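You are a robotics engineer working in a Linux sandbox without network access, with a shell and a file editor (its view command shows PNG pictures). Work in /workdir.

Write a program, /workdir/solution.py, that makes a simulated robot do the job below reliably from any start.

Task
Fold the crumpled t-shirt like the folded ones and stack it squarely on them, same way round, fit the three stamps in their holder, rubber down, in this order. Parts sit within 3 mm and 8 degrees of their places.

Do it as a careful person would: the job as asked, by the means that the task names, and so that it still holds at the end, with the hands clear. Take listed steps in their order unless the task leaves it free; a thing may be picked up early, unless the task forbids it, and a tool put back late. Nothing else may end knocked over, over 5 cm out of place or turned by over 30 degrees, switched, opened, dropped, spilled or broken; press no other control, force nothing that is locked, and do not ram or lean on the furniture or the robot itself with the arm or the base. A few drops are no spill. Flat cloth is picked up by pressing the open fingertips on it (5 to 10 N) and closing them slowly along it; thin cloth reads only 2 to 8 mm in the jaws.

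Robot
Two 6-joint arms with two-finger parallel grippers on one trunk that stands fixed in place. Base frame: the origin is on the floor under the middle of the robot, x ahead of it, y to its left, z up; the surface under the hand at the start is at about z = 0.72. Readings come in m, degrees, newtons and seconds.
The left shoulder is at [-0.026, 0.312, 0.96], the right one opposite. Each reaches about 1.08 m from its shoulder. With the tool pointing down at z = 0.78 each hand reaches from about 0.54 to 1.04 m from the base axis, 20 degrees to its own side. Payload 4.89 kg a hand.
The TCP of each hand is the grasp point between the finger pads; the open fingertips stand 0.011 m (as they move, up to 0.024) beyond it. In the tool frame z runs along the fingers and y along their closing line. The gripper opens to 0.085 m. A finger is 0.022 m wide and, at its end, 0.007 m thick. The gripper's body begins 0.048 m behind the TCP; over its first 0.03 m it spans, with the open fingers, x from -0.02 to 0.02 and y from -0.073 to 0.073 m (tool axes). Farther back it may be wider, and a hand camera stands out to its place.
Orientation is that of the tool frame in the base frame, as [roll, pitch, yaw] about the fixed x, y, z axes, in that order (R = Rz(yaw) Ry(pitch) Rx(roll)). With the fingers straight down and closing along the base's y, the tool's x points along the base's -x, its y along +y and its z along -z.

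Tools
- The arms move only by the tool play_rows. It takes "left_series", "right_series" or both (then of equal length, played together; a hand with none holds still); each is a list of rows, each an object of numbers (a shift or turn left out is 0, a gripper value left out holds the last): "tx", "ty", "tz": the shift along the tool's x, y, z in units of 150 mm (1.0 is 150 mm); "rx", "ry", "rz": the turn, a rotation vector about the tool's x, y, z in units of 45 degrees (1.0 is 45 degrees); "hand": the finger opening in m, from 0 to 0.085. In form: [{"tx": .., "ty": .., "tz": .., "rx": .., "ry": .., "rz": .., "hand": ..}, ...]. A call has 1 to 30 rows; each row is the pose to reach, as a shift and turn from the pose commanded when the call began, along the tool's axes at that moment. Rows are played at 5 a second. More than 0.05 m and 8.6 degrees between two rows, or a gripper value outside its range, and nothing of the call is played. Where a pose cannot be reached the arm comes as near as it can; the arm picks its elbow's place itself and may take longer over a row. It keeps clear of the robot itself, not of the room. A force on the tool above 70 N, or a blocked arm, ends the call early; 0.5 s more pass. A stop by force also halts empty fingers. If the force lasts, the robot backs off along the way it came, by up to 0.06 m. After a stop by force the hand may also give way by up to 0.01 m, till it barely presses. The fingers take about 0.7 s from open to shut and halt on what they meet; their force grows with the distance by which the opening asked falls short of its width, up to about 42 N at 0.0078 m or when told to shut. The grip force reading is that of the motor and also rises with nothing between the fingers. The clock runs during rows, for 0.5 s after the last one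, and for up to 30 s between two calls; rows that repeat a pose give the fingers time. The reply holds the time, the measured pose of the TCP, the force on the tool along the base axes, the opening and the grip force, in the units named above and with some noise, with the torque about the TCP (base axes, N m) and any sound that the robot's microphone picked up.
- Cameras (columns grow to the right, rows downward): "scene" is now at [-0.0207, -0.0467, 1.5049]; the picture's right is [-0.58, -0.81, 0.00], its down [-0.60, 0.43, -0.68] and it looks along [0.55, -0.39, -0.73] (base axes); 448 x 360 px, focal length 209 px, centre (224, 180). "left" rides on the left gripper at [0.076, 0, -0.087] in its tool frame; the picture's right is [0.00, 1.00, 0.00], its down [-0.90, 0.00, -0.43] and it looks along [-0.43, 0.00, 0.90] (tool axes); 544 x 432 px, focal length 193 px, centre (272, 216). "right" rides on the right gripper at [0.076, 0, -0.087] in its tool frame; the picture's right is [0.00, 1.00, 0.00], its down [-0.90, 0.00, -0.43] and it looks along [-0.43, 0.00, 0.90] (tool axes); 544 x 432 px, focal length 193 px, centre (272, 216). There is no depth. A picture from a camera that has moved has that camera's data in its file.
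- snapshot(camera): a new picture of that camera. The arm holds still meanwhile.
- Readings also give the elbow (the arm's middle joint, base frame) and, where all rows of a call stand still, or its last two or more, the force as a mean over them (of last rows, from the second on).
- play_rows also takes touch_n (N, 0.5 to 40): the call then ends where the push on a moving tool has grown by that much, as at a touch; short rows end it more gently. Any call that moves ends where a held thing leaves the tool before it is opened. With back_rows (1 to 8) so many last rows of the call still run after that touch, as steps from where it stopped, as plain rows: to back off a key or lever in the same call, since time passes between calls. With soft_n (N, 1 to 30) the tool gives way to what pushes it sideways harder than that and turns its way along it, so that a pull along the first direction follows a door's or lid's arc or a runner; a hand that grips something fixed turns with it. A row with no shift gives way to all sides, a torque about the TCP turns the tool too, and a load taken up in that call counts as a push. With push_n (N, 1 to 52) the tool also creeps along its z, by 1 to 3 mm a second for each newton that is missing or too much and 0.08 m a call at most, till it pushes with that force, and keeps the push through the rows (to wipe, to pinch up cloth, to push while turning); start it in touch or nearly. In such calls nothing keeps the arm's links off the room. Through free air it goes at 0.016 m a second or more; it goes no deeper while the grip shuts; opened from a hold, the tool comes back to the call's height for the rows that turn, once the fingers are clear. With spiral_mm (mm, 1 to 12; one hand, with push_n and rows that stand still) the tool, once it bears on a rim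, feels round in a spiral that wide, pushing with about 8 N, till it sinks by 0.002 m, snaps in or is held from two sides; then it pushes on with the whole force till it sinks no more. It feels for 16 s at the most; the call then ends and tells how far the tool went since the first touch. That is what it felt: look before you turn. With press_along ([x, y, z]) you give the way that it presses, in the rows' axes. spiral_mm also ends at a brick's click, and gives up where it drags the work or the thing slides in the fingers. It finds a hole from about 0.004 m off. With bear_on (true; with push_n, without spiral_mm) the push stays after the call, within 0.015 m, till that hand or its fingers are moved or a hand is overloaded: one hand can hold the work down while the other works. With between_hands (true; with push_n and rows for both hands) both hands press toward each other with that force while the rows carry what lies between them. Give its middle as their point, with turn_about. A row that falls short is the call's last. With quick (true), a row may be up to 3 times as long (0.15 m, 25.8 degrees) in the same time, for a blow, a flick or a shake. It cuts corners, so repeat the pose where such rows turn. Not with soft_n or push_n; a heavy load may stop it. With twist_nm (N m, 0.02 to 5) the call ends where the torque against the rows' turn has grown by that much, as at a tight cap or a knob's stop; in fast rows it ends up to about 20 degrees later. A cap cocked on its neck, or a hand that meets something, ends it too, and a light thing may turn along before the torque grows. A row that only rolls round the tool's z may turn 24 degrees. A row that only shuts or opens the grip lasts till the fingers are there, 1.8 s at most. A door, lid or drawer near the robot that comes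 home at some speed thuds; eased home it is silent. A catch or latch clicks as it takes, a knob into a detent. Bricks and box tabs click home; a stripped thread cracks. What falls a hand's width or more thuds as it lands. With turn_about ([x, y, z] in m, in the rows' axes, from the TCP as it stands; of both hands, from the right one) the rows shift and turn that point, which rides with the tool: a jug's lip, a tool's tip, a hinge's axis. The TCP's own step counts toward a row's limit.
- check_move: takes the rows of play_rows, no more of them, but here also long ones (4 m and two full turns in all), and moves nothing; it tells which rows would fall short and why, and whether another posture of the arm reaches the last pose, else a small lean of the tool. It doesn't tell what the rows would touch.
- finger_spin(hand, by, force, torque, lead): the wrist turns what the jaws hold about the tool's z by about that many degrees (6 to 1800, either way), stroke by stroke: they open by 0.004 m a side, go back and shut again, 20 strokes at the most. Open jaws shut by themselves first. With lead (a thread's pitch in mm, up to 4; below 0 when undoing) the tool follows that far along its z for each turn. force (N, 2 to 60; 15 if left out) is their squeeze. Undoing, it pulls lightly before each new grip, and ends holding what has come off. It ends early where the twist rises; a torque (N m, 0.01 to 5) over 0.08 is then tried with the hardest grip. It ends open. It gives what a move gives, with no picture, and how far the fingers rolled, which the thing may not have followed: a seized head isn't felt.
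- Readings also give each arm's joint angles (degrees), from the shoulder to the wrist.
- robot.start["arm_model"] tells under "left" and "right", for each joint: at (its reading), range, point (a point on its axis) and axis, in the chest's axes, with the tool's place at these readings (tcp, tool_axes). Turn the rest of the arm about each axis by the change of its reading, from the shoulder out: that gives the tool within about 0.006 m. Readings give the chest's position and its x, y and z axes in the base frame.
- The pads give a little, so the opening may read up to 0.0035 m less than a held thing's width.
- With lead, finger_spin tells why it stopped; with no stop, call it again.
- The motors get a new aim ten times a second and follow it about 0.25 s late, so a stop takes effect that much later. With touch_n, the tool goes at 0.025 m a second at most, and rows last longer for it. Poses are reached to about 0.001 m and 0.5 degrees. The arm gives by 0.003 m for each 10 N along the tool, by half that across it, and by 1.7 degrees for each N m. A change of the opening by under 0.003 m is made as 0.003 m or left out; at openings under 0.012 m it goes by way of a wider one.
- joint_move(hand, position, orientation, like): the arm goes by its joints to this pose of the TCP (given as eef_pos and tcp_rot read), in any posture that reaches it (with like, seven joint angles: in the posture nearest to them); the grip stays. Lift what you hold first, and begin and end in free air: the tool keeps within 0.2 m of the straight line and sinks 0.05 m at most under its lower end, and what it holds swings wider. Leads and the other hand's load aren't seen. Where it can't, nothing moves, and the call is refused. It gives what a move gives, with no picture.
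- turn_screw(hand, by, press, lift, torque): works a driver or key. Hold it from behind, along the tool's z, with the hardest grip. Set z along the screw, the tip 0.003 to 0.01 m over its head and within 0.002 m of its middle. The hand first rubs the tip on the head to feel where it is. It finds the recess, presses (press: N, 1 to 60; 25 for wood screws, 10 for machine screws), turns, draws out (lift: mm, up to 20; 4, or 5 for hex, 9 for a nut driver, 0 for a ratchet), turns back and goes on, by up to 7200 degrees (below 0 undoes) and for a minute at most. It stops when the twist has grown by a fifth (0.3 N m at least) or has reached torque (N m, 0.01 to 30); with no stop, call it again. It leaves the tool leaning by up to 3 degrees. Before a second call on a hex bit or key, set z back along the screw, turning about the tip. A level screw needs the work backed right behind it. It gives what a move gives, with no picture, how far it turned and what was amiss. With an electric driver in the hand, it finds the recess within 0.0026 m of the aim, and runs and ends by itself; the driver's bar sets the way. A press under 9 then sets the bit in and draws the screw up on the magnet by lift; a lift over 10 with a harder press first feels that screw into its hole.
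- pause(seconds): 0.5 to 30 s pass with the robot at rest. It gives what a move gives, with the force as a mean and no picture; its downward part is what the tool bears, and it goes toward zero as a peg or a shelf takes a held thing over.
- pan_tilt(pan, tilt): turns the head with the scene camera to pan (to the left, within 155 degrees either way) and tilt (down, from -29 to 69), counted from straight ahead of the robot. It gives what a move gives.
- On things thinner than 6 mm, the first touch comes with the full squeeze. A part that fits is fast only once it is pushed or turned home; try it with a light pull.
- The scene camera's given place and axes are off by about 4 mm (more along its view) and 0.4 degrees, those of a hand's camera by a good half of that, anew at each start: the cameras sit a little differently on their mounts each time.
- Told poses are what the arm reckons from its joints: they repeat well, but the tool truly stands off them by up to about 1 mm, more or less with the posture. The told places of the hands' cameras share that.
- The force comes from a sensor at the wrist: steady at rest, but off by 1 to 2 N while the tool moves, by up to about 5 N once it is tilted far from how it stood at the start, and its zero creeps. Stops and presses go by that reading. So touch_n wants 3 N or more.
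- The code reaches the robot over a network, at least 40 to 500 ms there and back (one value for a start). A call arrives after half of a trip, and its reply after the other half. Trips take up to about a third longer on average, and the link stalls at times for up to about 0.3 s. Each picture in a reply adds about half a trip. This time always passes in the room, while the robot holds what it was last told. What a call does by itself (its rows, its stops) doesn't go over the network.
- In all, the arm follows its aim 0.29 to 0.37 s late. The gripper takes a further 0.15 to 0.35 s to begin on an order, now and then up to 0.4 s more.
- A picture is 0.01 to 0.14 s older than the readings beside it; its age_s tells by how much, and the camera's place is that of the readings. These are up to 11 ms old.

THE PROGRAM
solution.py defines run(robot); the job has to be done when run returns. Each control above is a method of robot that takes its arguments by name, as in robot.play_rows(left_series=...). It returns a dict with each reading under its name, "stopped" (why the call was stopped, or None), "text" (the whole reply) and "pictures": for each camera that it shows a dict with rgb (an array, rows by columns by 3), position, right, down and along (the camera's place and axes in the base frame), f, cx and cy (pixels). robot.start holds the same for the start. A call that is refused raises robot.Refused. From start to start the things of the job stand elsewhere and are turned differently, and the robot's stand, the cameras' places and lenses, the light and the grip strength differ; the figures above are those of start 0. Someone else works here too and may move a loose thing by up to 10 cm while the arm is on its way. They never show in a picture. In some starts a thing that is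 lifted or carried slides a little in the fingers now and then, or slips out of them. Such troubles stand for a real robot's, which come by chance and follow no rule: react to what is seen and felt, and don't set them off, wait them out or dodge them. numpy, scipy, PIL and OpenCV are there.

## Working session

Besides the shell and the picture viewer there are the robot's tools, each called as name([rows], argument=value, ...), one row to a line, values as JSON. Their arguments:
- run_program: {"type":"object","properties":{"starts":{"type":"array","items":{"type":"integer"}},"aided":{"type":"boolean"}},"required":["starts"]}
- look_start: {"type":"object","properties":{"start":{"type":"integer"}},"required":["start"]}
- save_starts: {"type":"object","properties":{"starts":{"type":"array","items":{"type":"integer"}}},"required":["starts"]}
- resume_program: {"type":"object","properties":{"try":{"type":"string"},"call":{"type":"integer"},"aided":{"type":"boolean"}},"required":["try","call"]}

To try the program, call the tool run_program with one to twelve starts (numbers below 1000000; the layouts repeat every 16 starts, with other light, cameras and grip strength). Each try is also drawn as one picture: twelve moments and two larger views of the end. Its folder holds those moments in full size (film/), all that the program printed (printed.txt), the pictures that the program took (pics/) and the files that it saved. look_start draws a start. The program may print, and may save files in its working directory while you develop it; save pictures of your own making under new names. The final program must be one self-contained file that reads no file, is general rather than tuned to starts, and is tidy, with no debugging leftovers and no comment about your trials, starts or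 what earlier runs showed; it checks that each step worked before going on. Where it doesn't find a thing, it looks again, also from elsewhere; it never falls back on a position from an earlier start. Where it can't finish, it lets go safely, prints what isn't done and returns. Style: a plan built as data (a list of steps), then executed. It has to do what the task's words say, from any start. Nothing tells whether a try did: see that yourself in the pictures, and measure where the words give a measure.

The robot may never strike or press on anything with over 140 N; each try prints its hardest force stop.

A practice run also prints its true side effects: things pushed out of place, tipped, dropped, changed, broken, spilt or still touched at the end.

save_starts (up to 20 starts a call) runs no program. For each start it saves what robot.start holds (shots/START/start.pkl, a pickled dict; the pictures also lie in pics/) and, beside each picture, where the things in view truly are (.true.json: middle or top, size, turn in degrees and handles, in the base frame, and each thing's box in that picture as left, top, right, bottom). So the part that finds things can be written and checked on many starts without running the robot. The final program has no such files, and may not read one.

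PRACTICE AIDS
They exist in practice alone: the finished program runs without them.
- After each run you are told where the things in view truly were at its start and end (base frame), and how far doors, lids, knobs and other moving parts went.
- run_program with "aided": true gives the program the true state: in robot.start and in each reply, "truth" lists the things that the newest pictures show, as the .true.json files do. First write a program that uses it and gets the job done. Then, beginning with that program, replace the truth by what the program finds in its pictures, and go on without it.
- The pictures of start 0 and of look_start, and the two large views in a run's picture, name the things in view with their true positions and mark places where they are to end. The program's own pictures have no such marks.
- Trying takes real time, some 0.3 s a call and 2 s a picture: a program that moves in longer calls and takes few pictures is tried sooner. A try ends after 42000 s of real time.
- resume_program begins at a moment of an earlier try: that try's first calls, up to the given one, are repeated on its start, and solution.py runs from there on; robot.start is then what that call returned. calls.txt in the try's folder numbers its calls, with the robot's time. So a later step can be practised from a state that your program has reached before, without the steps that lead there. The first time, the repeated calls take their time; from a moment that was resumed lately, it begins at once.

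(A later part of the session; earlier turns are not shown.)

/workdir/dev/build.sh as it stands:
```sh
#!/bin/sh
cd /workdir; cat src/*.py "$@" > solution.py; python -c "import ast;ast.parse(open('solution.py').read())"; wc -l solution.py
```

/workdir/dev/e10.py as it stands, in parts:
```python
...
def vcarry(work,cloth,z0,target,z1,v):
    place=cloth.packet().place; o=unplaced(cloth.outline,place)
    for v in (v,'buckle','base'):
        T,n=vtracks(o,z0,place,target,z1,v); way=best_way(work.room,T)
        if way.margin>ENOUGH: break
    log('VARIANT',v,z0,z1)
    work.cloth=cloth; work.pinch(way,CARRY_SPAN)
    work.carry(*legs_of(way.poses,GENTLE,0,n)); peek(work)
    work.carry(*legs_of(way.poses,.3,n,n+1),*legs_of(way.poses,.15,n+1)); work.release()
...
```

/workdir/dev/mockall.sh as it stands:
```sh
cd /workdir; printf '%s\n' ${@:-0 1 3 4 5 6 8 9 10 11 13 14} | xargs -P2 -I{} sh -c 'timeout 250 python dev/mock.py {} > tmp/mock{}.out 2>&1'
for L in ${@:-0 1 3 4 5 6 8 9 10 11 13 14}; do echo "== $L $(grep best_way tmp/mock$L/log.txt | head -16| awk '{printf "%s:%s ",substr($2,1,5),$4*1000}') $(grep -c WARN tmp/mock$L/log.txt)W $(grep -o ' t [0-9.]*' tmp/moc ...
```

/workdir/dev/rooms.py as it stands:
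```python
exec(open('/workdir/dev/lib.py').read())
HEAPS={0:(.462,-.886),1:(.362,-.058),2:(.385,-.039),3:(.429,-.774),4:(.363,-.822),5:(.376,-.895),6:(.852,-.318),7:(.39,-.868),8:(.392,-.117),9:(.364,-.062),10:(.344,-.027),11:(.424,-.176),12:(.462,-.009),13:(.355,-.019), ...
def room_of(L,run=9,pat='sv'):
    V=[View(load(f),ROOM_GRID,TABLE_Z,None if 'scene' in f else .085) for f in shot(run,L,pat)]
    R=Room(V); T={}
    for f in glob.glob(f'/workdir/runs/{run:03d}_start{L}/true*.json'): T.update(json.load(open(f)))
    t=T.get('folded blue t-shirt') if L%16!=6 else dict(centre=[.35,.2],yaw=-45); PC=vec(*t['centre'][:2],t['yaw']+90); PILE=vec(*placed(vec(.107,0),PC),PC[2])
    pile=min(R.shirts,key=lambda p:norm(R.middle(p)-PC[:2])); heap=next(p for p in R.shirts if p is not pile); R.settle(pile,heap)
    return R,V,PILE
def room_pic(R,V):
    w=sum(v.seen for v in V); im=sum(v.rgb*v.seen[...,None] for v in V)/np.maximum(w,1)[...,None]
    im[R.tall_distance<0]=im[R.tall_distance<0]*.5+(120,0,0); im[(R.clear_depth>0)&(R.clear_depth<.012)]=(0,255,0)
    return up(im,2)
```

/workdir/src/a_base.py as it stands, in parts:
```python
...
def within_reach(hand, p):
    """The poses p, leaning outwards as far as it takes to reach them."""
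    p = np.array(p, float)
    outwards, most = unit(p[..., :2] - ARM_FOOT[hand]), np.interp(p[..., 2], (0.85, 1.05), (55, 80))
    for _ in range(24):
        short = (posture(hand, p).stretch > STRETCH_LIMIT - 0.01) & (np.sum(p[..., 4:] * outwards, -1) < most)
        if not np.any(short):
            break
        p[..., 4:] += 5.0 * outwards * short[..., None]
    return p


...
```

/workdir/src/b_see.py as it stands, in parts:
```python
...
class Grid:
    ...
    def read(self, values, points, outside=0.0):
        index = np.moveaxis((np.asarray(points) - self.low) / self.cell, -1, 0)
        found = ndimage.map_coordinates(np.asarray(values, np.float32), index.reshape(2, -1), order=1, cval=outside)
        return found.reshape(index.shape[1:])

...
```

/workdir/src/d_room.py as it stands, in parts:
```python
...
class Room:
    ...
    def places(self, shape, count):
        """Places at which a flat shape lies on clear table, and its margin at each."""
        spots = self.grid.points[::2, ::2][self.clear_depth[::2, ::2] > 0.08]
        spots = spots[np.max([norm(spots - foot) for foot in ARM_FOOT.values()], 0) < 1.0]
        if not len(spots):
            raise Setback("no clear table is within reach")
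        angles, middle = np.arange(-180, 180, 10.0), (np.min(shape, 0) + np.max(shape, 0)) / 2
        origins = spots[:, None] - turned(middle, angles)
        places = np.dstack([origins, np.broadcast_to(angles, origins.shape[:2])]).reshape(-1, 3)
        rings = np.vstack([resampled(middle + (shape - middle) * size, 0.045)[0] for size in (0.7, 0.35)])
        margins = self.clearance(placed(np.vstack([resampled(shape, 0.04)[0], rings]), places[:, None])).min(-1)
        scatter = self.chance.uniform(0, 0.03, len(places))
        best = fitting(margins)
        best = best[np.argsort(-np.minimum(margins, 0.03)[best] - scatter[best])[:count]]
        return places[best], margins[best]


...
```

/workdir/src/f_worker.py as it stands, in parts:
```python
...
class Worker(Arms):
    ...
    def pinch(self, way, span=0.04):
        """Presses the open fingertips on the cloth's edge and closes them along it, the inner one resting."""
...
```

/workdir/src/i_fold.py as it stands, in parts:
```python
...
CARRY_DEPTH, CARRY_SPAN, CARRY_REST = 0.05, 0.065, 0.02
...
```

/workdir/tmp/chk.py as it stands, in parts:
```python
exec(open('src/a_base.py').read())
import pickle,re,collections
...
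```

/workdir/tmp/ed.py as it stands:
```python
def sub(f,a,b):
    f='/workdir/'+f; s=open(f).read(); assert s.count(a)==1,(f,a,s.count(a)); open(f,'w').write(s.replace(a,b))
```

```bash
cd /workdir && cat dev/mock.py && cat dev/dbg.py && ls tmp/mock13 | tail -5
```

```text
# kinematic mock with a scripted shirt. usage: mock.py layout
import sys,pickle,json,os,glob
L=int(sys.argv[1]); os.makedirs(f'/workdir/tmp/mock{L}',exist_ok=True); os.chdir(f'/workdir/tmp/mock{L}')
exec(compile(open('/workdir/solution.py').read(),'/workdir/solution.py','exec'))
def load(f):
    p={k:np.array(v) if isinstance(v,list) else v for k,v in json.load(open(f[:-4]+'.json')).items()}; p['rgb']=cv2.imread(f)[:,:,::-1].copy(); return p
SV=sorted(glob.glob(f'/workdir/runs/009_start{L}/s*sv*.png')); VIEWS=[View(load(f),ROOM_GRID,TABLE_Z,None if 'scene' in f else .085) for f in SV]
Room0=Room; ROOM=Room0(VIEWS); Room=lambda v:ROOM
T={}
for f in glob.glob(f'/workdir/shots/{L}/pics/*.true.json'):
    for t in json.load(open(f))['things']:
        if not(t['name'].startswith('folded') and t['centre'][2]<.74): T[t['name']]=t
for f in glob.glob(f'/workdir/runs/009_start{L}/true*.json'): T.update(json.load(open(f)))
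t=T.get('folded blue t-shirt') if L!=6 else dict(centre=[.35,.2],yaw=-45); PC=vec(*t['centre'][:2],t['yaw']+90); PILE=vec(*placed(vec(.107,0),PC),PC[2])
HOLD=vec(*ROOM.middle(ROOM.holders[0]),PC[2]); ST={s.name:vec(*T[s.name+' stamp']['centre'][:2],T[s.name+' stamp']['yaw']+90) if s.name+' stamp' in T else vec(*placed(vec(-.1,s.pocket[1]),HOLD),20) for s in STAMPS}
hp=load(glob.glob('/workdir/runs/007_start2/s*heap*.png')[0]); c=vec(*HEAPS[2]); HEAP=Cloth(View(hp,Grid(c-.2,c+.2,.002),.728,.085)).outline-c
o=T['blue t-shirt']; full=lambda a,b:pattern(a,b)[0]
SH=dict(poly=HEAP,place=vec(*HEAPS[L],bearing(vec(*o['own_corners'][3][:2])-HEAPS[L])-bearing(hp['own'][3,:2]-c)),pr=None,n=0)
class Mock:
    class Refused(Exception): pass
    def __init__(s):
        s.start=pickle.load(open(f'/workdir/shots/{L}/start.pkl','rb')); s.st=dict(s.start); s.st['text']=''; s.st['t']=0; s.start['truth']=list(T.values()); s.held=None
    def pan_tilt(s,**k): return dict(s.st)
    def snapshot(s,camera):
        if camera=='scene': return dict(pictures=s.start['pictures'],text='')
        R=Rotation.from_euler('xyz',s.st[camera+'_tcp_rot'],degrees=True).as_matrix()
        p=dict(position=s.st[camera+'_eef_pos']+R@[.076,0,-.087],right=R@[0,1,0],down=R@[-.9025,0,-.4307],along=R@[-.4307,0,.9025],f=192.7,cx=272,cy=216)
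        im=np.full((432,544,3),(200,186,156),np.uint8)
        def fill(q,z,col): cv2.fillPoly(im,[(np.stack(project(p,q,z),-1).clip(-2000,2000)*16).round().astype('i4')],col,cv2.LINE_AA,4)
        def pr(pl,z):
            for y,r,col in ((.049,.02,(220,70,70)),(0,.024,(240,240,230)),(-.049,.014,(50,130,90))): fill(placed(circle(2*r)[0]+(0,y),pl),z,col)
        B=(105,146,158); fill(placed(PACKET[0],PILE),.758,B); pr(vec(*placed(vec(-.138,0),PILE),PILE[2]),.758)
        z=SH.get('z',.728); fill(placed(SH['poly'],SH['place']),z,B)
        if SH['pr'] is not None: pr(vec(*placed(vec(*SH['pr'][:2]),SH['place']),SH['place'][2]+SH['pr'][2]),z)
        fill(placed(rectangle(*HOLDER_SIZE)[0],HOLD),RIM_Z,(230,140,68))
        for st in STAMPS: fill(placed(st.shape[0]+st.pocket,HOLD),RIM_Z,(190,116,56))
        for st,col in zip(STAMPS,((220,80,70),(230,205,70),(70,130,95))): fill(placed(st.shape[0],ST[st.name]),.752,(205,160,100)); fill(placed(circle(.014)[0],ST[st.name]),.752,col)
        p['rgb']=im; return dict(pictures={camera:p},text='')
    def play_rows(s,**k):
        a=Arms(s); a.readings=s.st; R0={h:Rotation.from_euler('xyz',s.st[h+'_tcp_rot'],degrees=True) for h in HANDS}; p0={h:vec(*s.st[h+'_eef_pos']) for h in HANDS}
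        hs=[h for h in HANDS if h+'_series' in k]; n=len(k[hs[0]+'_series']); assert n<=30; s.st['t']=round(s.st['t']+n*.2+1,1); w=where(1)
        for i in range(n):
            for h in hs:
                v=np.array([[0]*6]+[list(r.values())[:6] for r in k[h+'_series']]); d=v[i+1]-v[i]; q=3 if k.get('quick') else 1
                assert (Rotation.from_rotvec(v[i,3:]*45,degrees=True).inv()*Rotation.from_rotvec(v[i+1,3:]*45,degrees=True)).magnitude()<.15*q and norm(d[:3])*.15<=.05*q,(d,q)
                s.st[h+'_eef_pos']=(p0[h]+R0[h].apply(v[i+1,:3]*.15*(.2 if w=='pull_taut' else .6 if 'touch_n' in k and w!='grip_stamp' else 1))).round(4).tolist(); s.st[h+'_tcp_rot']=(R0[h]*Rotation.from_rotvec(v[i+1,3:]*45,degrees=True)).as_euler('xyz',degrees=True).tolist()
                if 'hand' in k[h+'_series'][i]: s.st[h+'_finger_gap']=max(.004,k[h+'_series'][i]['hand']+.009*(w=='grip_stamp'))
                p=a.pose(h); st=posture(h,p).stretch
                if arm_margin(ROOM,h,p)<-.008: log('WARN margin',h,i,p,arm_margin(ROOM,h,p),arm_margin(None,h,p))
                if st>.815 or st<.16 or abs(roll(h,p))>168: log('WARN',h,i,p,st,roll(h,p))
            ap=arms_apart(a.pose('left'),a.pose('right'))
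            if ap<-.005: log('WARN apart',i,ap)
        return dict(s.st)
RNG=np.random.default_rng(int(os.environ.get('SEED',0))+100*L); NOISE=float(os.environ.get('NOISE',0))
rel0=Worker.release
def release(w,*a,**k):
    who=where(4); P=w.way.poses; E=np.array([p[-1] for p in P.values()]); S=np.array([p[-1-4*BETWEEN] for p in P.values()]); d=unit((E-S).mean(0)[:2]); m=E[:,:2].mean(0); ang=bearing(d)
    F0=np.array([p[0] for p in P.values()]); FU=(E[norm(F0[:,:2]-SH['place'][:2]).argmin(),:2]-m)@turned(d,90)>0
    if 'draw_out' in who: SH.update(poly=np.array([(.02,.01),(-.15,.07),(-.47,.08),(-.46,-.08),(-.15,-.04),(.02,-.01)]),place=vec(*m,ang),pr=(-.23,.01,-90),z=.728)
    elif 'by_ends' in who: SH.update(poly=np.vstack([[(-.105,0)],OPEN_SIDE[5:],np.multiply(OPEN_SIDE[:4:-1],(1,-1))]),place=vec(*(m+.11*d),ang),pr=(-.14,0,0) if FU else None)
    elif 'lay_flat' in who:
        e=RNG.uniform(-1,1,3)*NOISE; d=turned(d,7*e[2]); m=m+.008*e[:2]
        SH.update(poly=FLAT[0],place=vec(*(m+.069*d),bearing(d)) if 'shoulders' in where(5) else vec(*(m-.395*d),bearing(d)+180),pr=None,n=0)
    elif 'fold_side' in who: SH['n']+=len(P); SH.update(poly=[0,full(SLANTED_SIDE,OPEN_SIDE),full(FOLDED_SIDE,OPEN_SIDE),full(FOLDED_SIDE,SLANTED_SIDE),STRIP[0],STRIP[0]][SH['n']])
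    elif 'fold_across' in who: SH.update(poly=PACKET[0],place=vec(*placed(vec(-.44,0),SH['place']),SH['place'][2]+180),pr=(-.15,0,0))
    elif 'vcarry' in who: SH['k']=SH.get('k',0)+1; SH.setdefault('home',SH['place']); SH.update(place=PILE if SH['k']%2 else SH['home'],z=.777 if SH['k']%2 else .735)
    elif 'carry_to' in who: SH.update(place=PILE,z=.777)
    rel0(w,*a,**k)
Worker.release=release
t=time.time(); run(Mock()); print0('time',time.time()-t)

# ---- dev harness
import time, json, traceback, inspect
LOG=open('log.txt','w'); T0=time.time(); CAP=100
np.set_printoptions(precision=3,suppress=True,linewidth=200)
def log(*a,**k): print(*a,file=LOG,flush=True)
HEAPS={0:(.462,-.886),1:(.362,-.058),2:(.385,-.039),3:(.429,-.774),4:(.363,-.822),5:(.376,-.895),6:(.852,-.318),7:(.39,-.868),8:(.392,-.117),9:(.364,-.062),10:(.344,-.027),11:(.424,-.176),12:(.462,-.009),13:(.355,-.019),14:(.41,-.075),15:(.326,-.047)}
SKIP={'play_rows','f','call','snapshot','view','play','move','travel','run','run0','<module>','<listcomp>','<genexpr>','<lambda>','where','w'}
def where(n=2):
    f=inspect.currentframe().f_back; out=[]
    while f and len(out)<n and f.f_code.co_name not in('run0','run'):
        if f.f_code.co_name not in SKIP: out.append(f.f_code.co_name)
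        f=f.f_back
    return '-'.join(out[::-1])
class Spy:
    def __init__(s,robot):
        s.r=robot; s.start=robot.start; s.Refused=robot.Refused; s.n=0; s.true={}; s.note(s.start); s.last=s.start
    def note(s,r):
        for t in r.get('truth',[]):
            if t['name']=='folded blue t-shirt' and t['centre'][2]<.74: continue
            s.true[t['name']]=t
    def layout(s):
        c=s.true['blue t-shirt']['centre'][:2]; return min(HEAPS,key=lambda k:norm(vec(*HEAPS[k])-c))
    def __getattr__(s,name):
        def f(**k):
            t=time.time()
            if t-T0>CAP*60: raise RuntimeError('time cap')
            try: r=getattr(s.r,name)(**k)
            except s.Refused as e: log('REFUSED',name,e); raise
            s.n+=1; s.note(r)
            if 'left_eef_pos' in r: s.last=r
            if name=='check_move': return r
            if name=='snapshot':
                sh=s.true.get('blue t-shirt'); tag=where()
                log(s.n,'snap',k['camera'],tag,*([sh.get('lies_open'),sh.get('top_z')] if sh else []))
                p=dict(r['pictures'][k['camera']]); fn='s%03d_%s_%s'%(s.n,k['camera'],tag)
                cv2.imwrite(fn+'.png',p.pop('rgb')[:,:,::-1]); p={a:np.array(b).tolist() for a,b in p.items()}
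                if sh and 'own_corners' in sh: p['own']=sh['own_corners']+[sh['neck']]
                p['gap']=s.last.get(k['camera']+'_finger_gap',0); p['joints']=[s.last[h+'_eef_pos']+s.last[h+'_tcp_rot'] for h in HANDS]; json.dump(s.true,open('true%03d.json'%s.n,'w'))
                json.dump(p,open(fn+'.json','w')); return r
            log(s.n,where(1),*['%s=%s'%(a.replace('_series','')[:5],b if 'series' not in a else len(b)) for a,b in k.items() if a!='quick'],'real %.0f'%(time.time()-t),'t',r.get('t'),(r.get('stopped') or '').replace('stopped in row','STOP').replace('the force on the tool changed by as much as was asked','touch').split('; the commanded')[0][:110],
              *['%s %s F%s g%s/%s'%(h[0],r.get(h+'_eef_pos'),r.get(h+'_contact_force'),r.get(h+'_finger_gap'),r.get(h+'_grasp_force')) for h in HANDS if h+'_series' in k])
            extra=[l for l in r['text'].split('\n') if l and not l.startswith(('t:','left_','right_','chest','head','left joints','right joints','stopped in'))]
            if extra: log('     ',extra)
            return r
        return f
Worker_check=Worker.check_cloth_unmoved
def traced(fn,show):
    def w(*a,**k):
        t=time.process_time(); r=fn(*a,**k); log('  #',where(1),fn.__name__,show(r,*a),'cpu %.1f'%(time.process_time()-t)); return r
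    return w
def why(room,poses):
    P={**PARKED,**poses}; T={'apart':arms_apart(P['left'],P['right'])}
    for h,p in poses.items():
        st=posture(h,p).stretch; m=arm_margin(room,h,p)
        T.update({h[0]+'far':STRETCH_LIMIT+.01-st,h[0]+'near':st-STRETCH_LEAST,h[0]+'roll':.002*(ROLL_LIMIT-abs(roll(h,p))),h[0]+'self':clear_of_itself(arm_links(h,p)),h[0]+'tall':np.where(m<arm_margin(None,h,p),m,1.)})
    return ','.join('%s@%.1f:%.0f'%(k,T[k].argmin()/BETWEEN,T[k].min()*1000) for k in sorted(T,key=lambda k:T[k].min())[:2])
best_way=traced(best_way,lambda r,room,*a:'%.3f %s %s'%(r.margin,why(room,r.poses),{h:(p[0,:4].round(2).tolist(),p[-1].round(2).tolist()) for h,p in r.poses.items()}))
Cloth.find=traced(Cloth.find,lambda r,c,sh,*a:'%s %.2f %s area %.2f print %s'%([k for k,v in globals().items() if v is sh],r.share,r.place,c.area/SHIRT_AREA,bool(c.print)))
Cloth.packet=traced(Cloth.packet,lambda r,c:r and '%.2f %s area %.4f'%(r.share,r.place,c.area))
Worker.check_cloth_unmoved=traced(Worker.check_cloth_unmoved,lambda r,w,h:vec(*w.unmoved)*1e4)
agreed_place=traced(agreed_place,lambda r,p,s:'%s from %s'%(r.round(4).tolist(),np.round(p,4).tolist()))
places_to_fold=traced(places_to_fold,lambda r,*a:'%s %s'%(r[0][0],r[1][[0,-1]]))
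folding_margins=traced(folding_margins,lambda r,*a:'%.3f'%r.max())
run0=run; print0=print
def print(*a,**k):
    if 'file' not in k: log('PRINT',*a)
    print0(*a,**k)
def setup(spy): pass
def run(robot):
    global SPY
    SPY=Spy(robot)
    try: setup(SPY); run0(SPY)
    except Exception: log(traceback.format_exc()); print0('CRASH')
true347.json
true350.json
true358.json
true361.json
true367.json
```

```bash
cd /workdir && for L in 9 10; do echo == $L; grep -E 'places_to_fold|best_way|WARN|PRINT|packet' tmp/mock$L/log.txt | head -32 | cut -c1-260; done; cat tmp/comp.py; cat tmp/rp.py
```

```text
== 9
  # find_pile packet 1.00 [0.441 0.705 1.042] area 0.0368 cpu 0.0
  # places_to_fold folding_margins 0.012 cpu 28.3
  # survey places_to_fold [   0.379    0.137 -130.   ] [0. 0.] cpu 32.8
  # draw_out best_way 0.045 ltall@6.0:45,lfar@2.0:56 {'left': ([0.35, 0.02, 0.75, -2.97], [0.66, 0.31, 0.76, -40.0, -12.86, -15.32])} cpu 0.9
  # broadside_way best_way 0.009 rtall@6.5:10,rfar@5.0:20 {'left': ([0.66, 0.3, 0.75, -45.91], [0.29, 0.4, 0.75, 70.0, -32.0, 0.0]), 'right': ([0.43, -0.06, 0.75, -10.94], [0.72, 0.24, 0.75, 70.0, 28.28, -3.71])} cpu 1.1
  # lay_flat best_way 0.023 rtall@0.0:24,apart@1.0:27 {'left': ([0.29, 0.09, 0.75, -19.54], [0.54, 0.52, 0.75, -40.0, -6.43, -7.66]), 'right': ([0.53, 0.01, 0.75, -19.54], [0.71, 0.35, 0.74, -40.0, 51.66, 29.08])} cpu 0.2
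  # fold_over best_way -0.057 rtall@0.0:-57,rroll@4.0:-44 {'right': ([0.62, 0.1, 0.75, -125.71], [0.44, 0.24, 0.76, -125.71, 24.36, -17.51]), 'left': ([0.73, 0.38, 0.75, 54.29], [0.66, 0.43, 0.76, 54.29, 24.36, -17.51])} cpu 0.1
  # fold_over best_way 0.014 lnear@4.0:14,ltall@0.0:36 {'left': ([0.62, 0.1, 0.75, 54.29], [0.44, 0.24, 0.76, 54.29, 24.36, -17.51])} cpu 0.1
WARN left 2 [  0.423   0.245   0.785  54.286  24.358 -17.512] 0.15874934150400574 47.6570492836704
WARN left 3 [  0.419   0.248   0.823  54.286  24.358 -17.512] 0.15706557819538344 46.90815312076569
  # fold_over best_way 0.008 rtall@0.0:12,ltall@0.0:32 {'left': ([0.72, 0.39, 0.75, 54.25], [0.67, 0.43, 0.76, 54.25, 24.35, -17.53]), 'right': ([0.58, 0.22, 0.75, 54.25], [0.55, 0.24, 0.76, 54.25, 8.35, -17.53])} cpu 0.1
  # fold_over best_way 0.033 rtall@4.0:33,apart@0.0:44 {'left': ([0.53, 0.52, 0.75, 54.05], [0.59, 0.48, 0.76, 54.05, -24.29, 17.61]), 'right': ([0.42, 0.34, 0.75, 54.05], [0.46, 0.31, 0.76, 54.05, -24.29, 17.61])} cpu 0.1
  # is_packet packet None cpu 0.0
  # fold_over best_way 0.018 rtall@4.0:18,rfar@2.0:28 {'right': ([0.47, 0.12, 0.75, 144.11], [0.67, 0.39, 0.76, 144.11, 25.33, 43.37]), 'left': ([0.36, 0.2, 0.75, -35.89], [0.57, 0.49, 0.77, -35.89, -3.93, -15.67])} cpu 0.1
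  # is_packet packet 0.54 [ 0.604  0.509 76.68 ] area 0.0369 cpu 0.0
PRINT fold the collar end over: the folded shirt is not neat
  # draw_out best_way 0.045 ltall@6.0:45,lfar@2.0:56 {'left': ([0.49, 0.36, 0.75, 104.52], [0.66, 0.31, 0.76, -40.0, -12.86, -15.32])} cpu 0.5
  # broadside_way best_way 0.009 rtall@6.5:10,rfar@5.0:20 {'left': ([0.66, 0.3, 0.75, -45.91], [0.29, 0.4, 0.75, 70.0, -32.0, 0.0]), 'right': ([0.43, -0.06, 0.75, -10.94], [0.72, 0.24, 0.75, 70.0, 28.28, -3.71])} cpu 1.1
  # lay_flat best_way 0.023 rtall@0.0:24,apart@1.0:27 {'left': ([0.29, 0.09, 0.75, -19.54], [0.54, 0.52, 0.75, -40.0, -6.43, -7.66]), 'right': ([0.53, 0.01, 0.75, -19.54], [0.71, 0.35, 0.74, -40.0, 51.66, 29.08])} cpu 0.2
  # fold_over best_way -0.057 rtall@0.0:-57,rroll@4.0:-50 {'right': ([0.61, 0.09, 0.75, -128.71], [0.43, 0.23, 0.76, -128.71, 23.41, -18.76]), 'left': ([0.73, 0.37, 0.75, 51.29], [0.67, 0.41, 0.76, 51.29, 23.41, -18.76])} cpu 0.2
  # fold_over best_way 0.016 lnear@4.0:16,ltall@0.0:33 {'left': ([0.61, 0.09, 0.75, 51.29], [0.43, 0.23, 0.76, 51.29, 23.41, -18.76])} cpu 0.1
  # fold_over best_way 0.002 rtall@0.0:3,apart@0.0:37 {'left': ([0.73, 0.37, 0.75, 51.62], [0.67, 0.41, 0.76, 51.62, 23.52, -18.62]), 'right': ([0.57, 0.21, 0.75, 51.62], [0.55, 0.23, 0.76, 51.62, 7.52, -18.62])} cpu 0.2
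WARN margin right 3 [ 0.59   0.194  0.747 51.624 -6.669 -3.589] -0.008633468455686775 0.07748484236913977
WARN margin right 0 [ 0.59   0.194  0.747 51.624 -6.669 -3.589] -0.008633468455686775 0.07748484236913977
WARN margin right 1 [ 0.59   0.194  0.747 51.624 -6.669 -3.589] -0.008633468455686775 0.07748484236913977
WARN margin right 2 [ 0.59   0.194  0.747 51.624 -6.669 -3.589] -0.008633468455686775 0.07748484236913977
  # fold_over best_way 0.030 rtall@4.0:30,apart@0.0:46 {'left': ([0.55, 0.52, 0.75, 51.41], [0.6, 0.47, 0.76, 51.41, -23.45, 18.71]), 'right': ([0.42, 0.33, 0.75, 51.41], [0.46, 0.3, 0.76, 51.41, -23.45, 18.71])} cpu 0.2
  # is_packet packet None cpu 0.0
  # fold_over best_way 0.010 rtall@4.0:10,rfar@2.0:38 {'right': ([0.47, 0.11, 0.75, 142.0], [0.67, 0.38, 0.76, 142.0, 22.63, 39.43]), 'left': ([0.36, 0.2, 0.75, -38.0], [0.58, 0.48, 0.77, -38.0, -4.51, -15.51])} cpu 0.3
  # is_packet packet 0.25 [ 0.582  0.505 84.599] area 0.0368 cpu 0.0
PRINT fold the collar end over: the folded shirt is not neat
  # draw_out best_way 0.045 ltall@6.0:45,lfar@2.0:56 {'left': ([0.49, 0.36, 0.75, 98.05], [0.66, 0.31, 0.76, -40.0, -12.86, -15.32])} cpu 0.9
== 10
  # find_pile packet None cpu 0.0
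  # find_pile packet 1.00 [0.39  0.655 0.897] area 0.0368 cpu 0.0
  # places_to_fold folding_margins 0.012 cpu 25.8
  # survey places_to_fold [   0.363    0.025 -130.   ] [ 0.001 -0.009] cpu 33.5
  # draw_out best_way 0.066 lfar@2.0:66,lself@0.0:74 {'left': ([0.34, 0.06, 0.75, -9.17], [0.43, 0.44, 0.76, -10.0, -3.47, -19.7])} cpu 0.8
  # broadside_way best_way 0.015 rtall@7.0:15,rfar@5.0:39 {'left': ([0.43, 0.43, 0.75, -19.05], [0.35, 0.47, 0.75, 60.0, -32.0, 0.0]), 'right': ([0.42, -0.0, 0.75, 17.77], [0.74, 0.24, 0.75, 60.0, 32.37, -0.74])} cpu 1.6
  # lay_flat best_way 0.015 rtall@0.0:15,rfar@6.0:33 {'left': ([0.3, 0.17, 0.75, -28.49], [0.52, 0.41, 0.75, -40.0, -6.43, -7.66]), 'right': ([0.51, 0.04, 0.75, -28.49], [0.7, 0.25, 0.75, -40.0, 25.57, -7.66])} cpu 0.9
  # fold_over best_way -0.091 apart@0.0:-89,rtall@0.0:-17 {'left': ([0.61, -0.01, 0.75, 53.55], [0.44, 0.12, 0.76, 53.55, -7.87, -17.82]), 'right': ([0.71, 0.27, 0.75, 53.55], [0.64, 0.31, 0.75, 53.55, 62.36, -10.0])} cpu 0.4
  # fold_over best_way 0.026 lself@4.0:26,ltall@0.0:31 {'left': ([0.61, -0.01, 0.75, -126.45], [0.43, 0.14, 0.75, -126.45, 24.13, -49.82])} cpu 0.2
WARN margin left 3 [   0.413    0.165    0.804 -126.449   24.131  -49.823] -0.010319473916727828 -0.010319473916727828
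WARN left 3 [   0.413    0.165    0.804 -126.449   24.131  -49.823] 0.15468052608327218 -139.45524119361022
WARN margin left 4 [   0.413    0.165    0.824 -126.449   24.131  -49.823] -0.015447083690732916 -0.015447083690732916
WARN left 4 [   0.413    0.165    0.824 -126.449   24.131  -49.823] 0.1495529163092671 -139.45524119361022
WARN margin left 0 [   0.413    0.165    0.86  -126.449   24.131  -49.823] -0.018078161074823268 -0.018078161074823268
WARN left 0 [   0.413    0.165    0.86  -126.449   24.131  -49.823] 0.14692183892517674 -139.45524119361022
  # fold_over best_way -0.014 rtall@0.8:-13,ltall@0.0:25 {'left': ([0.71, 0.27, 0.75, 53.65], [0.66, 0.31, 0.76, 53.65, 24.16, -17.78]), 'right': ([0.57, 0.11, 0.75, 53.65], [0.55, 0.13, 0.76, 53.65, -7.84, -17.78])} cpu 0.3
  # fold_over best_way 0.006 ltall@0.0:25,lroll@0.0:215 {'left': ([0.71, 0.27, 0.75, 53.65], [0.66, 0.31, 0.76, 53.65, 24.16, -17.78])} cpu 0.2
  # fold_over best_way 0.001 rself@0.0:11,apart@2.2:12 {'right': ([0.29, 0.23, 0.75, 53.51], [0.47, 0.1, 0.76, 53.51, -24.12, -14.16]), 'left': ([0.52, 0.41, 0.75, 53.51], [0.58, 0.36, 0.76, 53.51, -24.12, 17.84])} cpu 0.3
  # is_packet packet None cpu 0.0
  # fold_over best_way 0.008 rtall@0.2:8,apart@0.0:37 {'right': ([0.46, 0.01, 0.75, 143.52], [0.67, 0.28, 0.77, 143.52, 5.84, 14.24]), 'left': ([0.35, 0.09, 0.75, -36.48], [0.56, 0.38, 0.77, -36.48, -4.09, -15.63])} cpu 0.2
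  # is_packet packet 1.00 [ 0.638  0.364 53.412] area 0.0370 cpu 0.0
  # is_packet packet 1.00 [ 0.638  0.364 53.412] area 0.0370 cpu 0.0
  # stack_shirt packet 1.00 [ 0.638  0.364 53.412] area 0.0370 cpu 0.0
  # seen packet 1.00 [ 0.636  0.366 53.565] area 0.0349 cpu 0.0
  # find_pile packet 1.00 [0.39  0.654 0.736] area 0.0369 cpu 0.0
  # vcarry packet 1.00 [ 0.636  0.366 53.565] area 0.0349 cpu 0.0
  # vcarry best_way 0.019 lroll@0.0:23,lnear@6.0:39 {'left': ([0.54, 0.23, 0.75, 143.56], [0.21, 0.65, 0.81, 90.74, -15.0, -0.19])} cpu 0.2
  # seen packet 1.00 [0.389 0.654 1.066] area 0.0360 cpu 0.0
  # at_pile best_way -0.005 lnear@0.0:-5,lself@0.0:31 {'left': ([0.2, 0.65, 0.8, 0.74], [0.27, 0.65, 0.8, 0.74, 0.0, 0.0])} cpu 0.0
  # at_pile best_way 0.009 lnear@0.0:9,lself@0.0:50 {'left': ([0.23, 0.65, 0.8, 0.74], [0.28, 0.65, 0.8, 0.74, 0.0, 0.0])} cpu 0.0
  # seen packet 1.00 [0.389 0.654 1.066] area 0.0360 cpu 0.0
  # vcarry packet 1.00 [0.389 0.654 1.066] area 0.0360 cpu 0.0
exec(open('/workdir/dev/rooms.py').read())
L=int(sys.argv[1]); room,V,pile=room_of(L)
side = np.array([(0.01, 0.05), (-0.1, 0.22), (-0.19, 0.195), (-0.2, 0.155), (-0.435, 0.15)])
places, clear = room.places(np.vstack([side, side[::-1] * (1, -1)]), 2500); print(len(places))
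M=lambda *tr: margins_of(room,tracks_at(tr,places))
lay=M(*flat_tracks(HEM_HOLD,True)); k=np.argsort(-np.minimum(lay,clear+.012))[:700]; places,clear,lay=places[k],clear[k],lay[k]
C={'clear':clear,'lay':lay,'cross':np.max([M(*cross_tracks(STRIP[0],*o)) for o in CROSS_HOLDS[:2]],0)}
def sw(l):
    t=np.array(cross_tracks(STRIP[0],*CROSS_HOLDS[0])); t[:,1:,5]+=l*vec(.5,1,1,1); return t
C['crossL']=np.max([M(*sw(l)) for l in (-15,15)],0)
for s in (1,-1):
    a,b=side_tracks(FLAT[0],s),side_tracks(FLAT[0],s,DOWN_CUFF); C['sl%d'%s]=np.maximum(M(a[0]),M(b[0])); C['hem%d'%s]=M(a[1])
tot=np.min([C['clear']+.012,C['lay'],np.maximum(C['cross'],C['crossL'])]+[C[k] for k in C if k[:2] in('sl','he')],0)
print(list(C))
for i in np.argsort(-tot)[:14]: print(places[i].round(3),(np.array([v[i] for v in C.values()])*1000).round())
exec(open('/workdir/dev/rooms.py').read())
ims=[]
for L in map(int,sys.argv[1:]):
    R,V,P=room_of(L); pl,fit=places_to_fold(R,P); im=up(np.zeros((1,1,3))); 
    w=sum(v.seen for v in V); im=sum(v.rgb*v.seen[...,None] for v in V)/np.maximum(w,1)[...,None]
    im[R.tall_distance<0]=im[R.tall_distance<0]*.5+(120,0,0); im[(R.clear_depth>0)&(R.clear_depth<.008)]=(0,255,0); im=up(im,5)
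    for k,col in ((0,(255,0,0)),(min(3,len(pl)-1),(0,0,255)),(len(pl)-1,(0,0,0))): dots(im,R.grid,placed(FLAT[0],pl[k]),col,5,1)
    print(L,len(pl)); print(np.column_stack([pl,fit*1000])[:14].round(3))
    ims.append(im[100:760,330:1000].copy())
save(ims,3)
```

```bash
cd /workdir && time python tmp/rp.py 9 10 13 2>&1 | tail -50 && echo OK
```

```text
9 2
[[   0.379    0.137 -130.       0.462]
 [   0.337    0.163 -140.       0.07 ]]
10 53
[[   0.363    0.025 -130.       0.748]
 [   0.305    0.067 -140.       0.59 ]
 [   0.363    0.041 -130.       0.496]
 [   0.347    0.025 -130.      -0.557]
 [   0.394    0.004 -120.      -0.637]
 [   0.321    0.067 -140.      -0.744]
 [   0.347    0.009 -130.      -1.022]
 [   0.305    0.083 -140.      -1.204]
 [   0.268    0.082 -150.      -1.622]
 [   0.394   -0.012 -120.      -1.747]
 [   0.305    0.051 -140.      -2.178]
 [   0.41     0.02  -120.      -2.197]
 [   0.268    0.098 -150.      -2.835]
 [   0.394    0.02  -120.      -2.935]]
13 37
[[   0.289    0.035 -140.      -6.554]
 [   0.273    0.019 -140.      -9.383]
 [   0.268    0.098 -150.     -10.192]
 [   0.431   -0.021 -100.     -10.27 ]
 [   0.273   -0.013 -140.     -10.43 ]
 [   0.252    0.082 -150.     -10.906]
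 [   0.236    0.082 -150.     -11.042]
 [   0.236    0.066 -150.     -11.352]
 [   0.273    0.003 -140.     -11.514]
 [   0.252    0.098 -150.     -11.588]
 [   0.468   -0.04   -90.     -11.841]
 [   0.468   -0.024  -90.     -11.934]
 [   0.252    0.066 -150.     -12.079]
 [   0.268    0.082 -150.     -12.425]]
OK
real	1m58.870s
user	1m56.746s
sys	0m0.592s
```

View /workdir/tmp/a.png

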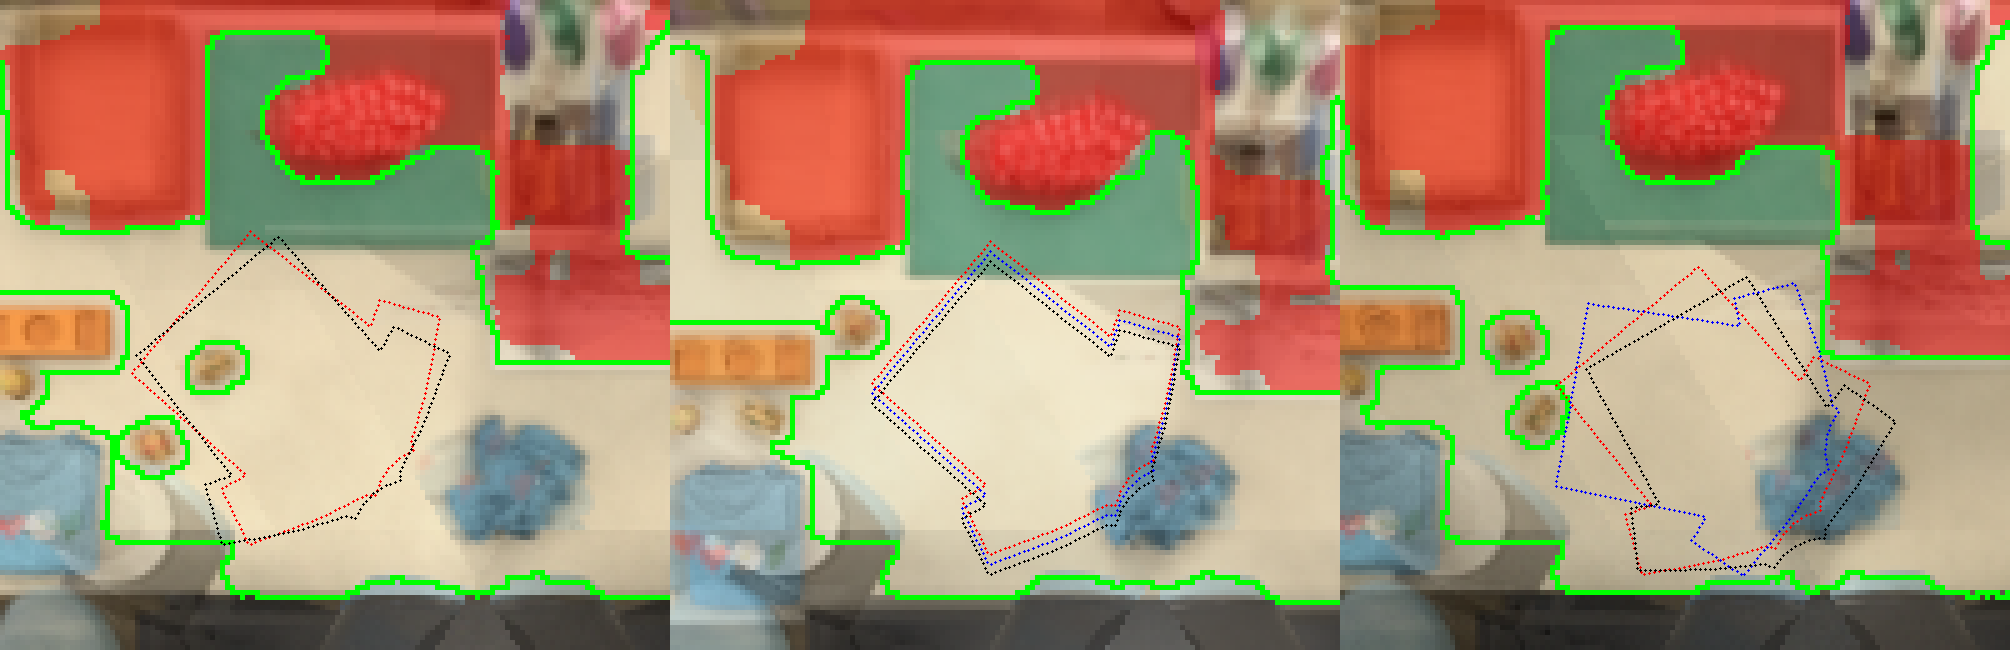

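```bash
cd /workdir && cat > tmp/p.py <<'EOF'
exec(open('/workdir/tmp/ed.py').read())
sub('src/d_room.py','''0.045)[0] for size in (0.7, 0.35)])''','''0.045)[0] for size in (0.8, 0.6, 0.4, 0.15)])''')
sub('src/a_base.py','(0.85, 1.05), (55, 80))','(0.82, 1.05), (35, 80))')
sub('dev/e10.py','''    work.cloth=cloth; work.pinch(way,CARRY_SPAN)''','''    work.check_cloth_unmoved=lambda h:None; work.cloth=cloth; work.pinch(way,CARRY_SPAN)''')
EOF
python tmp/p.py && sh dev/build.sh dev/dbg.py dev/e10.py && time python tmp/rp.py 9 10 13 2>&1 | tail -50 && echo OK
```

```text
1847 solution.py
9 38
[[   0.273    0.019 -140.      -9.956]
 [   0.273   -0.013 -140.     -10.572]
 [   0.431   -0.053 -100.     -10.982]
 [   0.273    0.003 -140.     -11.184]
 [   0.574    0.004  -60.     -12.83 ]
 [   0.236    0.099 -160.     -15.009]
 [   0.252    0.034 -150.     -15.09 ]
 [   0.252    0.018 -150.     -15.198]
 [   0.7      0.115  -20.     -15.361]
 [   0.668    0.099  -20.     -15.538]
 [   0.668    0.083  -20.     -15.614]
 [   0.268    0.034 -150.     -15.716]
 [   0.236    0.018 -150.     -15.783]
 [   0.236    0.002 -150.     -16.059]]
10 53
[[   0.363    0.025 -130.       0.748]
 [   0.305    0.067 -140.       0.59 ]
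 [   0.363    0.041 -130.       0.496]
 [   0.347    0.025 -130.      -0.557]
 [   0.394    0.004 -120.      -0.637]
 [   0.321    0.067 -140.      -0.744]
 [   0.347    0.009 -130.      -1.022]
 [   0.305    0.083 -140.      -1.204]
 [   0.268    0.082 -150.      -1.622]
 [   0.394   -0.012 -120.      -1.747]
 [   0.305    0.051 -140.      -2.178]
 [   0.41     0.02  -120.      -2.197]
 [   0.268    0.098 -150.      -2.835]
 [   0.394    0.02  -120.      -2.935]]
13 37
[[   0.289    0.035 -140.      -6.554]
 [   0.273    0.019 -140.      -9.383]
 [   0.268    0.098 -150.     -10.192]
 [   0.431   -0.021 -100.     -10.27 ]
 [   0.273   -0.013 -140.     -10.43 ]
 [   0.252    0.082 -150.     -10.906]
 [   0.236    0.082 -150.     -11.042]
 [   0.236    0.066 -150.     -11.352]
 [   0.273    0.003 -140.     -11.514]
 [   0.252    0.098 -150.     -11.588]
 [   0.468   -0.04   -90.     -11.841]
 [   0.468   -0.024  -90.     -11.934]
 [   0.252    0.066 -150.     -12.079]
 [   0.268    0.082 -150.     -12.425]]
OK
real	1m47.022s
user	1m46.505s
sys	0m0.576s
```

```bash
cd /workdir && NOISE=1 SEED=2 sh dev/mockall.sh 13 9 10 6 1 0 2>&1 | cut -c1-330; for L in 9 13; do echo == $L; grep -E 'places_to_fold|best_way|folding_m|PRINT|treat' tmp/mock$L/log.txt | head -16 | cut -c1-250; done
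```

```text
== 13 draw_:48 broad:11 lay_f:18 fold_:22 fold_:-18 fold_:-18 fold_:6 fold_:25 fold_:8 vcarr:67 at_pi:64 vcarr:42 vcarr:44 at_pi:64 vcarr:57 vcarr:51  0W  t 297.0
== 9 draw_:45 broad:9 lay_f:23 fold_:-3 fold_:-3 fold_:-22 fold_:-17 fold_:-17 fold_:-7 fold_:26 fold_:0 vcarr:16 at_pi:64 vcarr:36 vcarr:47 at_pi:64  1W  t 298.6
== 10 draw_:66 broad:15 lay_f:15 fold_:-91 fold_:26 fold_:-14 fold_:6 fold_:1 fold_:8 vcarr:19 at_pi:-5 at_pi:9 vcarr:21 vcarr:28 at_pi:-5 at_pi:9  6W  t 292.8
== 6 draw_:30 broad:13 lay_f:34 fold_:66 fold_:5 fold_:3 vcarr:40 at_pi:64 vcarr:39 vcarr:38 at_pi:64 vcarr:39 vcarr:40 at_pi:64  0W  t 286.8
== 1 draw_:53 broad:14 lay_f:26 fold_:-77 fold_:49 fold_:6 fold_:20 fold_:20 vcarr:11 at_pi:-12 at_pi:7 vcarr:13 vcarr:29 at_pi:-12 at_pi:7 vcarr:13  0W  t 291.2
== 0 draw_:32 broad:62 lay_f:28 fold_:24 fold_:4 fold_:36 vcarr:58 at_pi:77 vcarr:10 vcarr:59 at_pi:77 vcarr:32 vcarr:59 at_pi:77  0W  t 303.4
== 9
  # places_to_fold folding_margins -0.000 cpu 28.3
  # survey places_to_fold [   0.273    0.019 -140.   ] [-0.01 -0.02] cpu 32.4
  # draw_out best_way 0.045 ltall@6.0:45,lfar@2.0:56 {'left': ([0.35, 0.02, 0.75, -2.97], [0.66, 0.31, 0.76, -40.0, -12.86, -15.32])} cpu 0.9
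  # broadside_way best_way 0.009 rtall@6.5:10,rfar@5.0:20 {'left': ([0.66, 0.3, 0.75, -45.91], [0.29, 0.4, 0.75, 70.0, -32.0, 0.0]), 'right': ([0.43, -0.06, 0.75, -10.94], [0.72, 0.24, 0.75, 70.0, 28.28, -3.71])} cpu 1.0
  # lay_flat best_way 0.023 rtall@6.0:24,apart@1.0:27 {'left': ([0.29, 0.09, 0.75, -19.54], [0.5, 0.37, 0.75, -50.0, -7.66, -6.43]), 'right': ([0.53, 0.01, 0.75, -19.54], [0.65, 0.19, 0.75, -50.0, 9.82, -20.56])} cpu 0.5
  # lies_ready folding_margins -0.007 cpu 1.1
  # fold_over best_way -0.003 rtall@0.0:12,rself@4.0:41 {'right': ([0.51, -0.05, 0.75, 41.81], [0.35, 0.12, 0.76, 41.81, 20.0, 9.64]), 'left': ([0.66, 0.21, 0.75, 41.81], [0.62, 0.26, 0.76, 41.81, 20.0, -22.36])} cpu 0.1
  # fold_over best_way -0.003 rtall@0.0:12,rself@4.0:41 {'right': ([0.51, -0.05, 0.75, 41.81], [0.35, 0.12, 0.76, 41.81, 20.0, 9.64])} cpu 0.1
  # fold_over best_way -0.022 ltall@0.0:-9,lself@4.0:2 {'left': ([0.53, -0.01, 0.75, 41.81], [0.39, 0.15, 0.76, 41.81, 36.0, -22.36])} cpu 0.1
  # fold_over best_way -0.017 rself@1.0:-12,apart@0.0:10 {'right': ([0.24, 0.24, 0.75, 44.01], [0.39, 0.09, 0.76, 44.01, -20.84, -10.42]), 'left': ([0.5, 0.38, 0.75, 44.01], [0.55, 0.32, 0.76, 44.01, -20.84, 21.58])} cpu 0.1
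  # fold_over best_way -0.017 rself@1.0:-12,apart@1.0:22 {'right': ([0.24, 0.24, 0.75, 44.01], [0.39, 0.09, 0.76, 44.01, -20.84, -10.42])} cpu 0.1
  # fold_over best_way -0.007 rself@0.0:2,rtall@4.0:23 {'right': ([0.28, 0.26, 0.75, 44.01], [0.41, 0.12, 0.76, 44.01, -20.84, 5.58])} cpu 0.1
  # fold_over best_way 0.026 rself@0.0:36,rtall@4.0:52 {'left': ([0.5, 0.38, 0.75, 44.16], [0.55, 0.33, 0.76, 44.16, -20.9, 21.52]), 'right': ([0.35, 0.21, 0.75, 44.16], [0.38, 0.18, 0.76, 44.16, -20.9, 21.52])} cpu 0.1
  # fold_over best_way 0.000 rtall@4.0:0,rfar@4.0:31 {'right': ([0.37, -0.01, 0.75, 134.07], [0.63, 0.24, 0.77, 134.07, -8.43, 1.46]), 'left': ([0.27, 0.09, 0.75, -45.93], [0.53, 0.34, 0.77, -45.93, -6.6, -14.74])} cpu 0.1
  # vcarry best_way 0.016 lroll@3.0:16,lnear@3.0:86 {'left': ([0.56, 0.27, 0.75, 134.15], [0.41, 0.72, 0.8, 91.26, -24.99, -32.55])} cpu 0.1
  # at_pile best_way 0.064 lnear@0.0:64,lself@0.0:97 {'left': ([0.26, 0.7, 0.8, 1.26], [0.32, 0.7, 0.8, 1.26, 0.0, 0.0])} cpu 0.0
== 13
  # places_to_fold folding_margins 0.004 cpu 28.0
  # survey places_to_fold [   0.289    0.035 -140.   ] [-0.007 -0.017] cpu 32.4
  # draw_out best_way 0.048 lfar@2.0:48,ltall@6.0:60 {'left': ([0.36, 0.07, 0.75, -20.04], [0.66, 0.29, 0.76, -40.0, -12.86, -15.32])} cpu 0.8
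  # broadside_way best_way 0.011 rtall@6.5:11,rfar@5.0:33 {'left': ([0.66, 0.28, 0.75, -51.03], [0.29, 0.41, 0.75, 70.0, -32.0, 0.0]), 'right': ([0.43, -0.08, 0.75, -14.13], [0.72, 0.25, 0.75, 70.0, 27.93, -3.37])} cpu 1.0
  # lay_flat best_way 0.018 rtall@6.0:18,apart@1.0:31 {'left': ([0.29, 0.11, 0.75, -19.26], [0.51, 0.39, 0.75, -50.0, -7.66, -6.43]), 'right': ([0.53, 0.02, 0.75, -19.26], [0.67, 0.2, 0.75, -50.0, 13.32, -16.99])} cpu 0.4
  # lies_ready folding_margins 0.004 cpu 1.2
  # fold_over best_way 0.022 rtall@0.0:31,rself@4.0:37 {'right': ([0.49, -0.03, 0.75, 36.62], [0.35, 0.14, 0.76, 36.62, 17.9, 7.92]), 'left': ([0.68, 0.21, 0.75, 36.62], [0.63, 0.27, 0.76, 36.62, 17.9, -24.08])} cpu 0.1
  # fold_over best_way -0.018 rroll@4.0:-18,rself@1.0:-11 {'right': ([0.26, 0.3, 0.75, 216.24], [0.39, 0.13, 0.76, 216.24, -17.73, -7.8]), 'left': ([0.53, 0.4, 0.75, 36.24], [0.58, 0.34, 0.76, 36.24, -17.73, 24.2])} cpu 0.1
  # fold_over best_way -0.018 rself@0.0:-10,rtall@4.0:-1 {'right': ([0.25, 0.3, 0.75, 36.24], [0.39, 0.11, 0.76, 36.24, -33.73, 24.2])} cpu 0.1
  # fold_over best_way 0.006 rself@0.8:10,apart@1.0:33 {'right': ([0.3, 0.31, 0.75, 36.24], [0.41, 0.16, 0.76, 36.24, -17.73, -7.8])} cpu 0.1
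  # fold_over best_way 0.025 rself@0.0:34,apart@0.0:50 {'left': ([0.53, 0.4, 0.75, 36.3], [0.58, 0.34, 0.76, 36.3, -17.76, 24.18]), 'right': ([0.36, 0.25, 0.75, 36.3], [0.39, 0.22, 0.76, 36.3, -17.76, 24.18])} cpu 0.1
  # fold_over best_way 0.008 rtall@4.0:12,rfar@4.0:24 {'right': ([0.35, 0.04, 0.75, 126.14], [0.64, 0.25, 0.77, 126.14, 0.35, -4.0]), 'left': ([0.27, 0.14, 0.75, -53.86], [0.56, 0.36, 0.77, -53.86, -8.57, -13.69])} cpu 0.2
  # vcarry best_way 0.067 lroll@1.0:67,lself@1.0:126 {'left': ([0.58, 0.29, 0.75, 125.75], [0.41, 0.7, 0.8, 91.0, -25.0, -0.44])} cpu 0.1
  # at_pile best_way 0.064 lnear@0.0:64,lself@0.0:97 {'left': ([0.26, 0.7, 0.8, 1.0], [0.32, 0.7, 0.8, 1.0, 0.0, 0.0])} cpu 0.0
  # vcarry best_way 0.042 lroll@2.0:42,ltall@6.0:74 {'left': ([0.38, 0.7, 0.79, 91.13], [0.6, 0.3, 0.76, 126.48, -20.1, -14.86])} cpu 0.0
  # vcarry best_way 0.044 lnear@3.0:44,lroll@3.0:49 {'left': ([0.58, 0.29, 0.75, 126.19], [0.41, 0.72, 0.8, 91.0, -25.0, -32.44])} cpu 0.1
```

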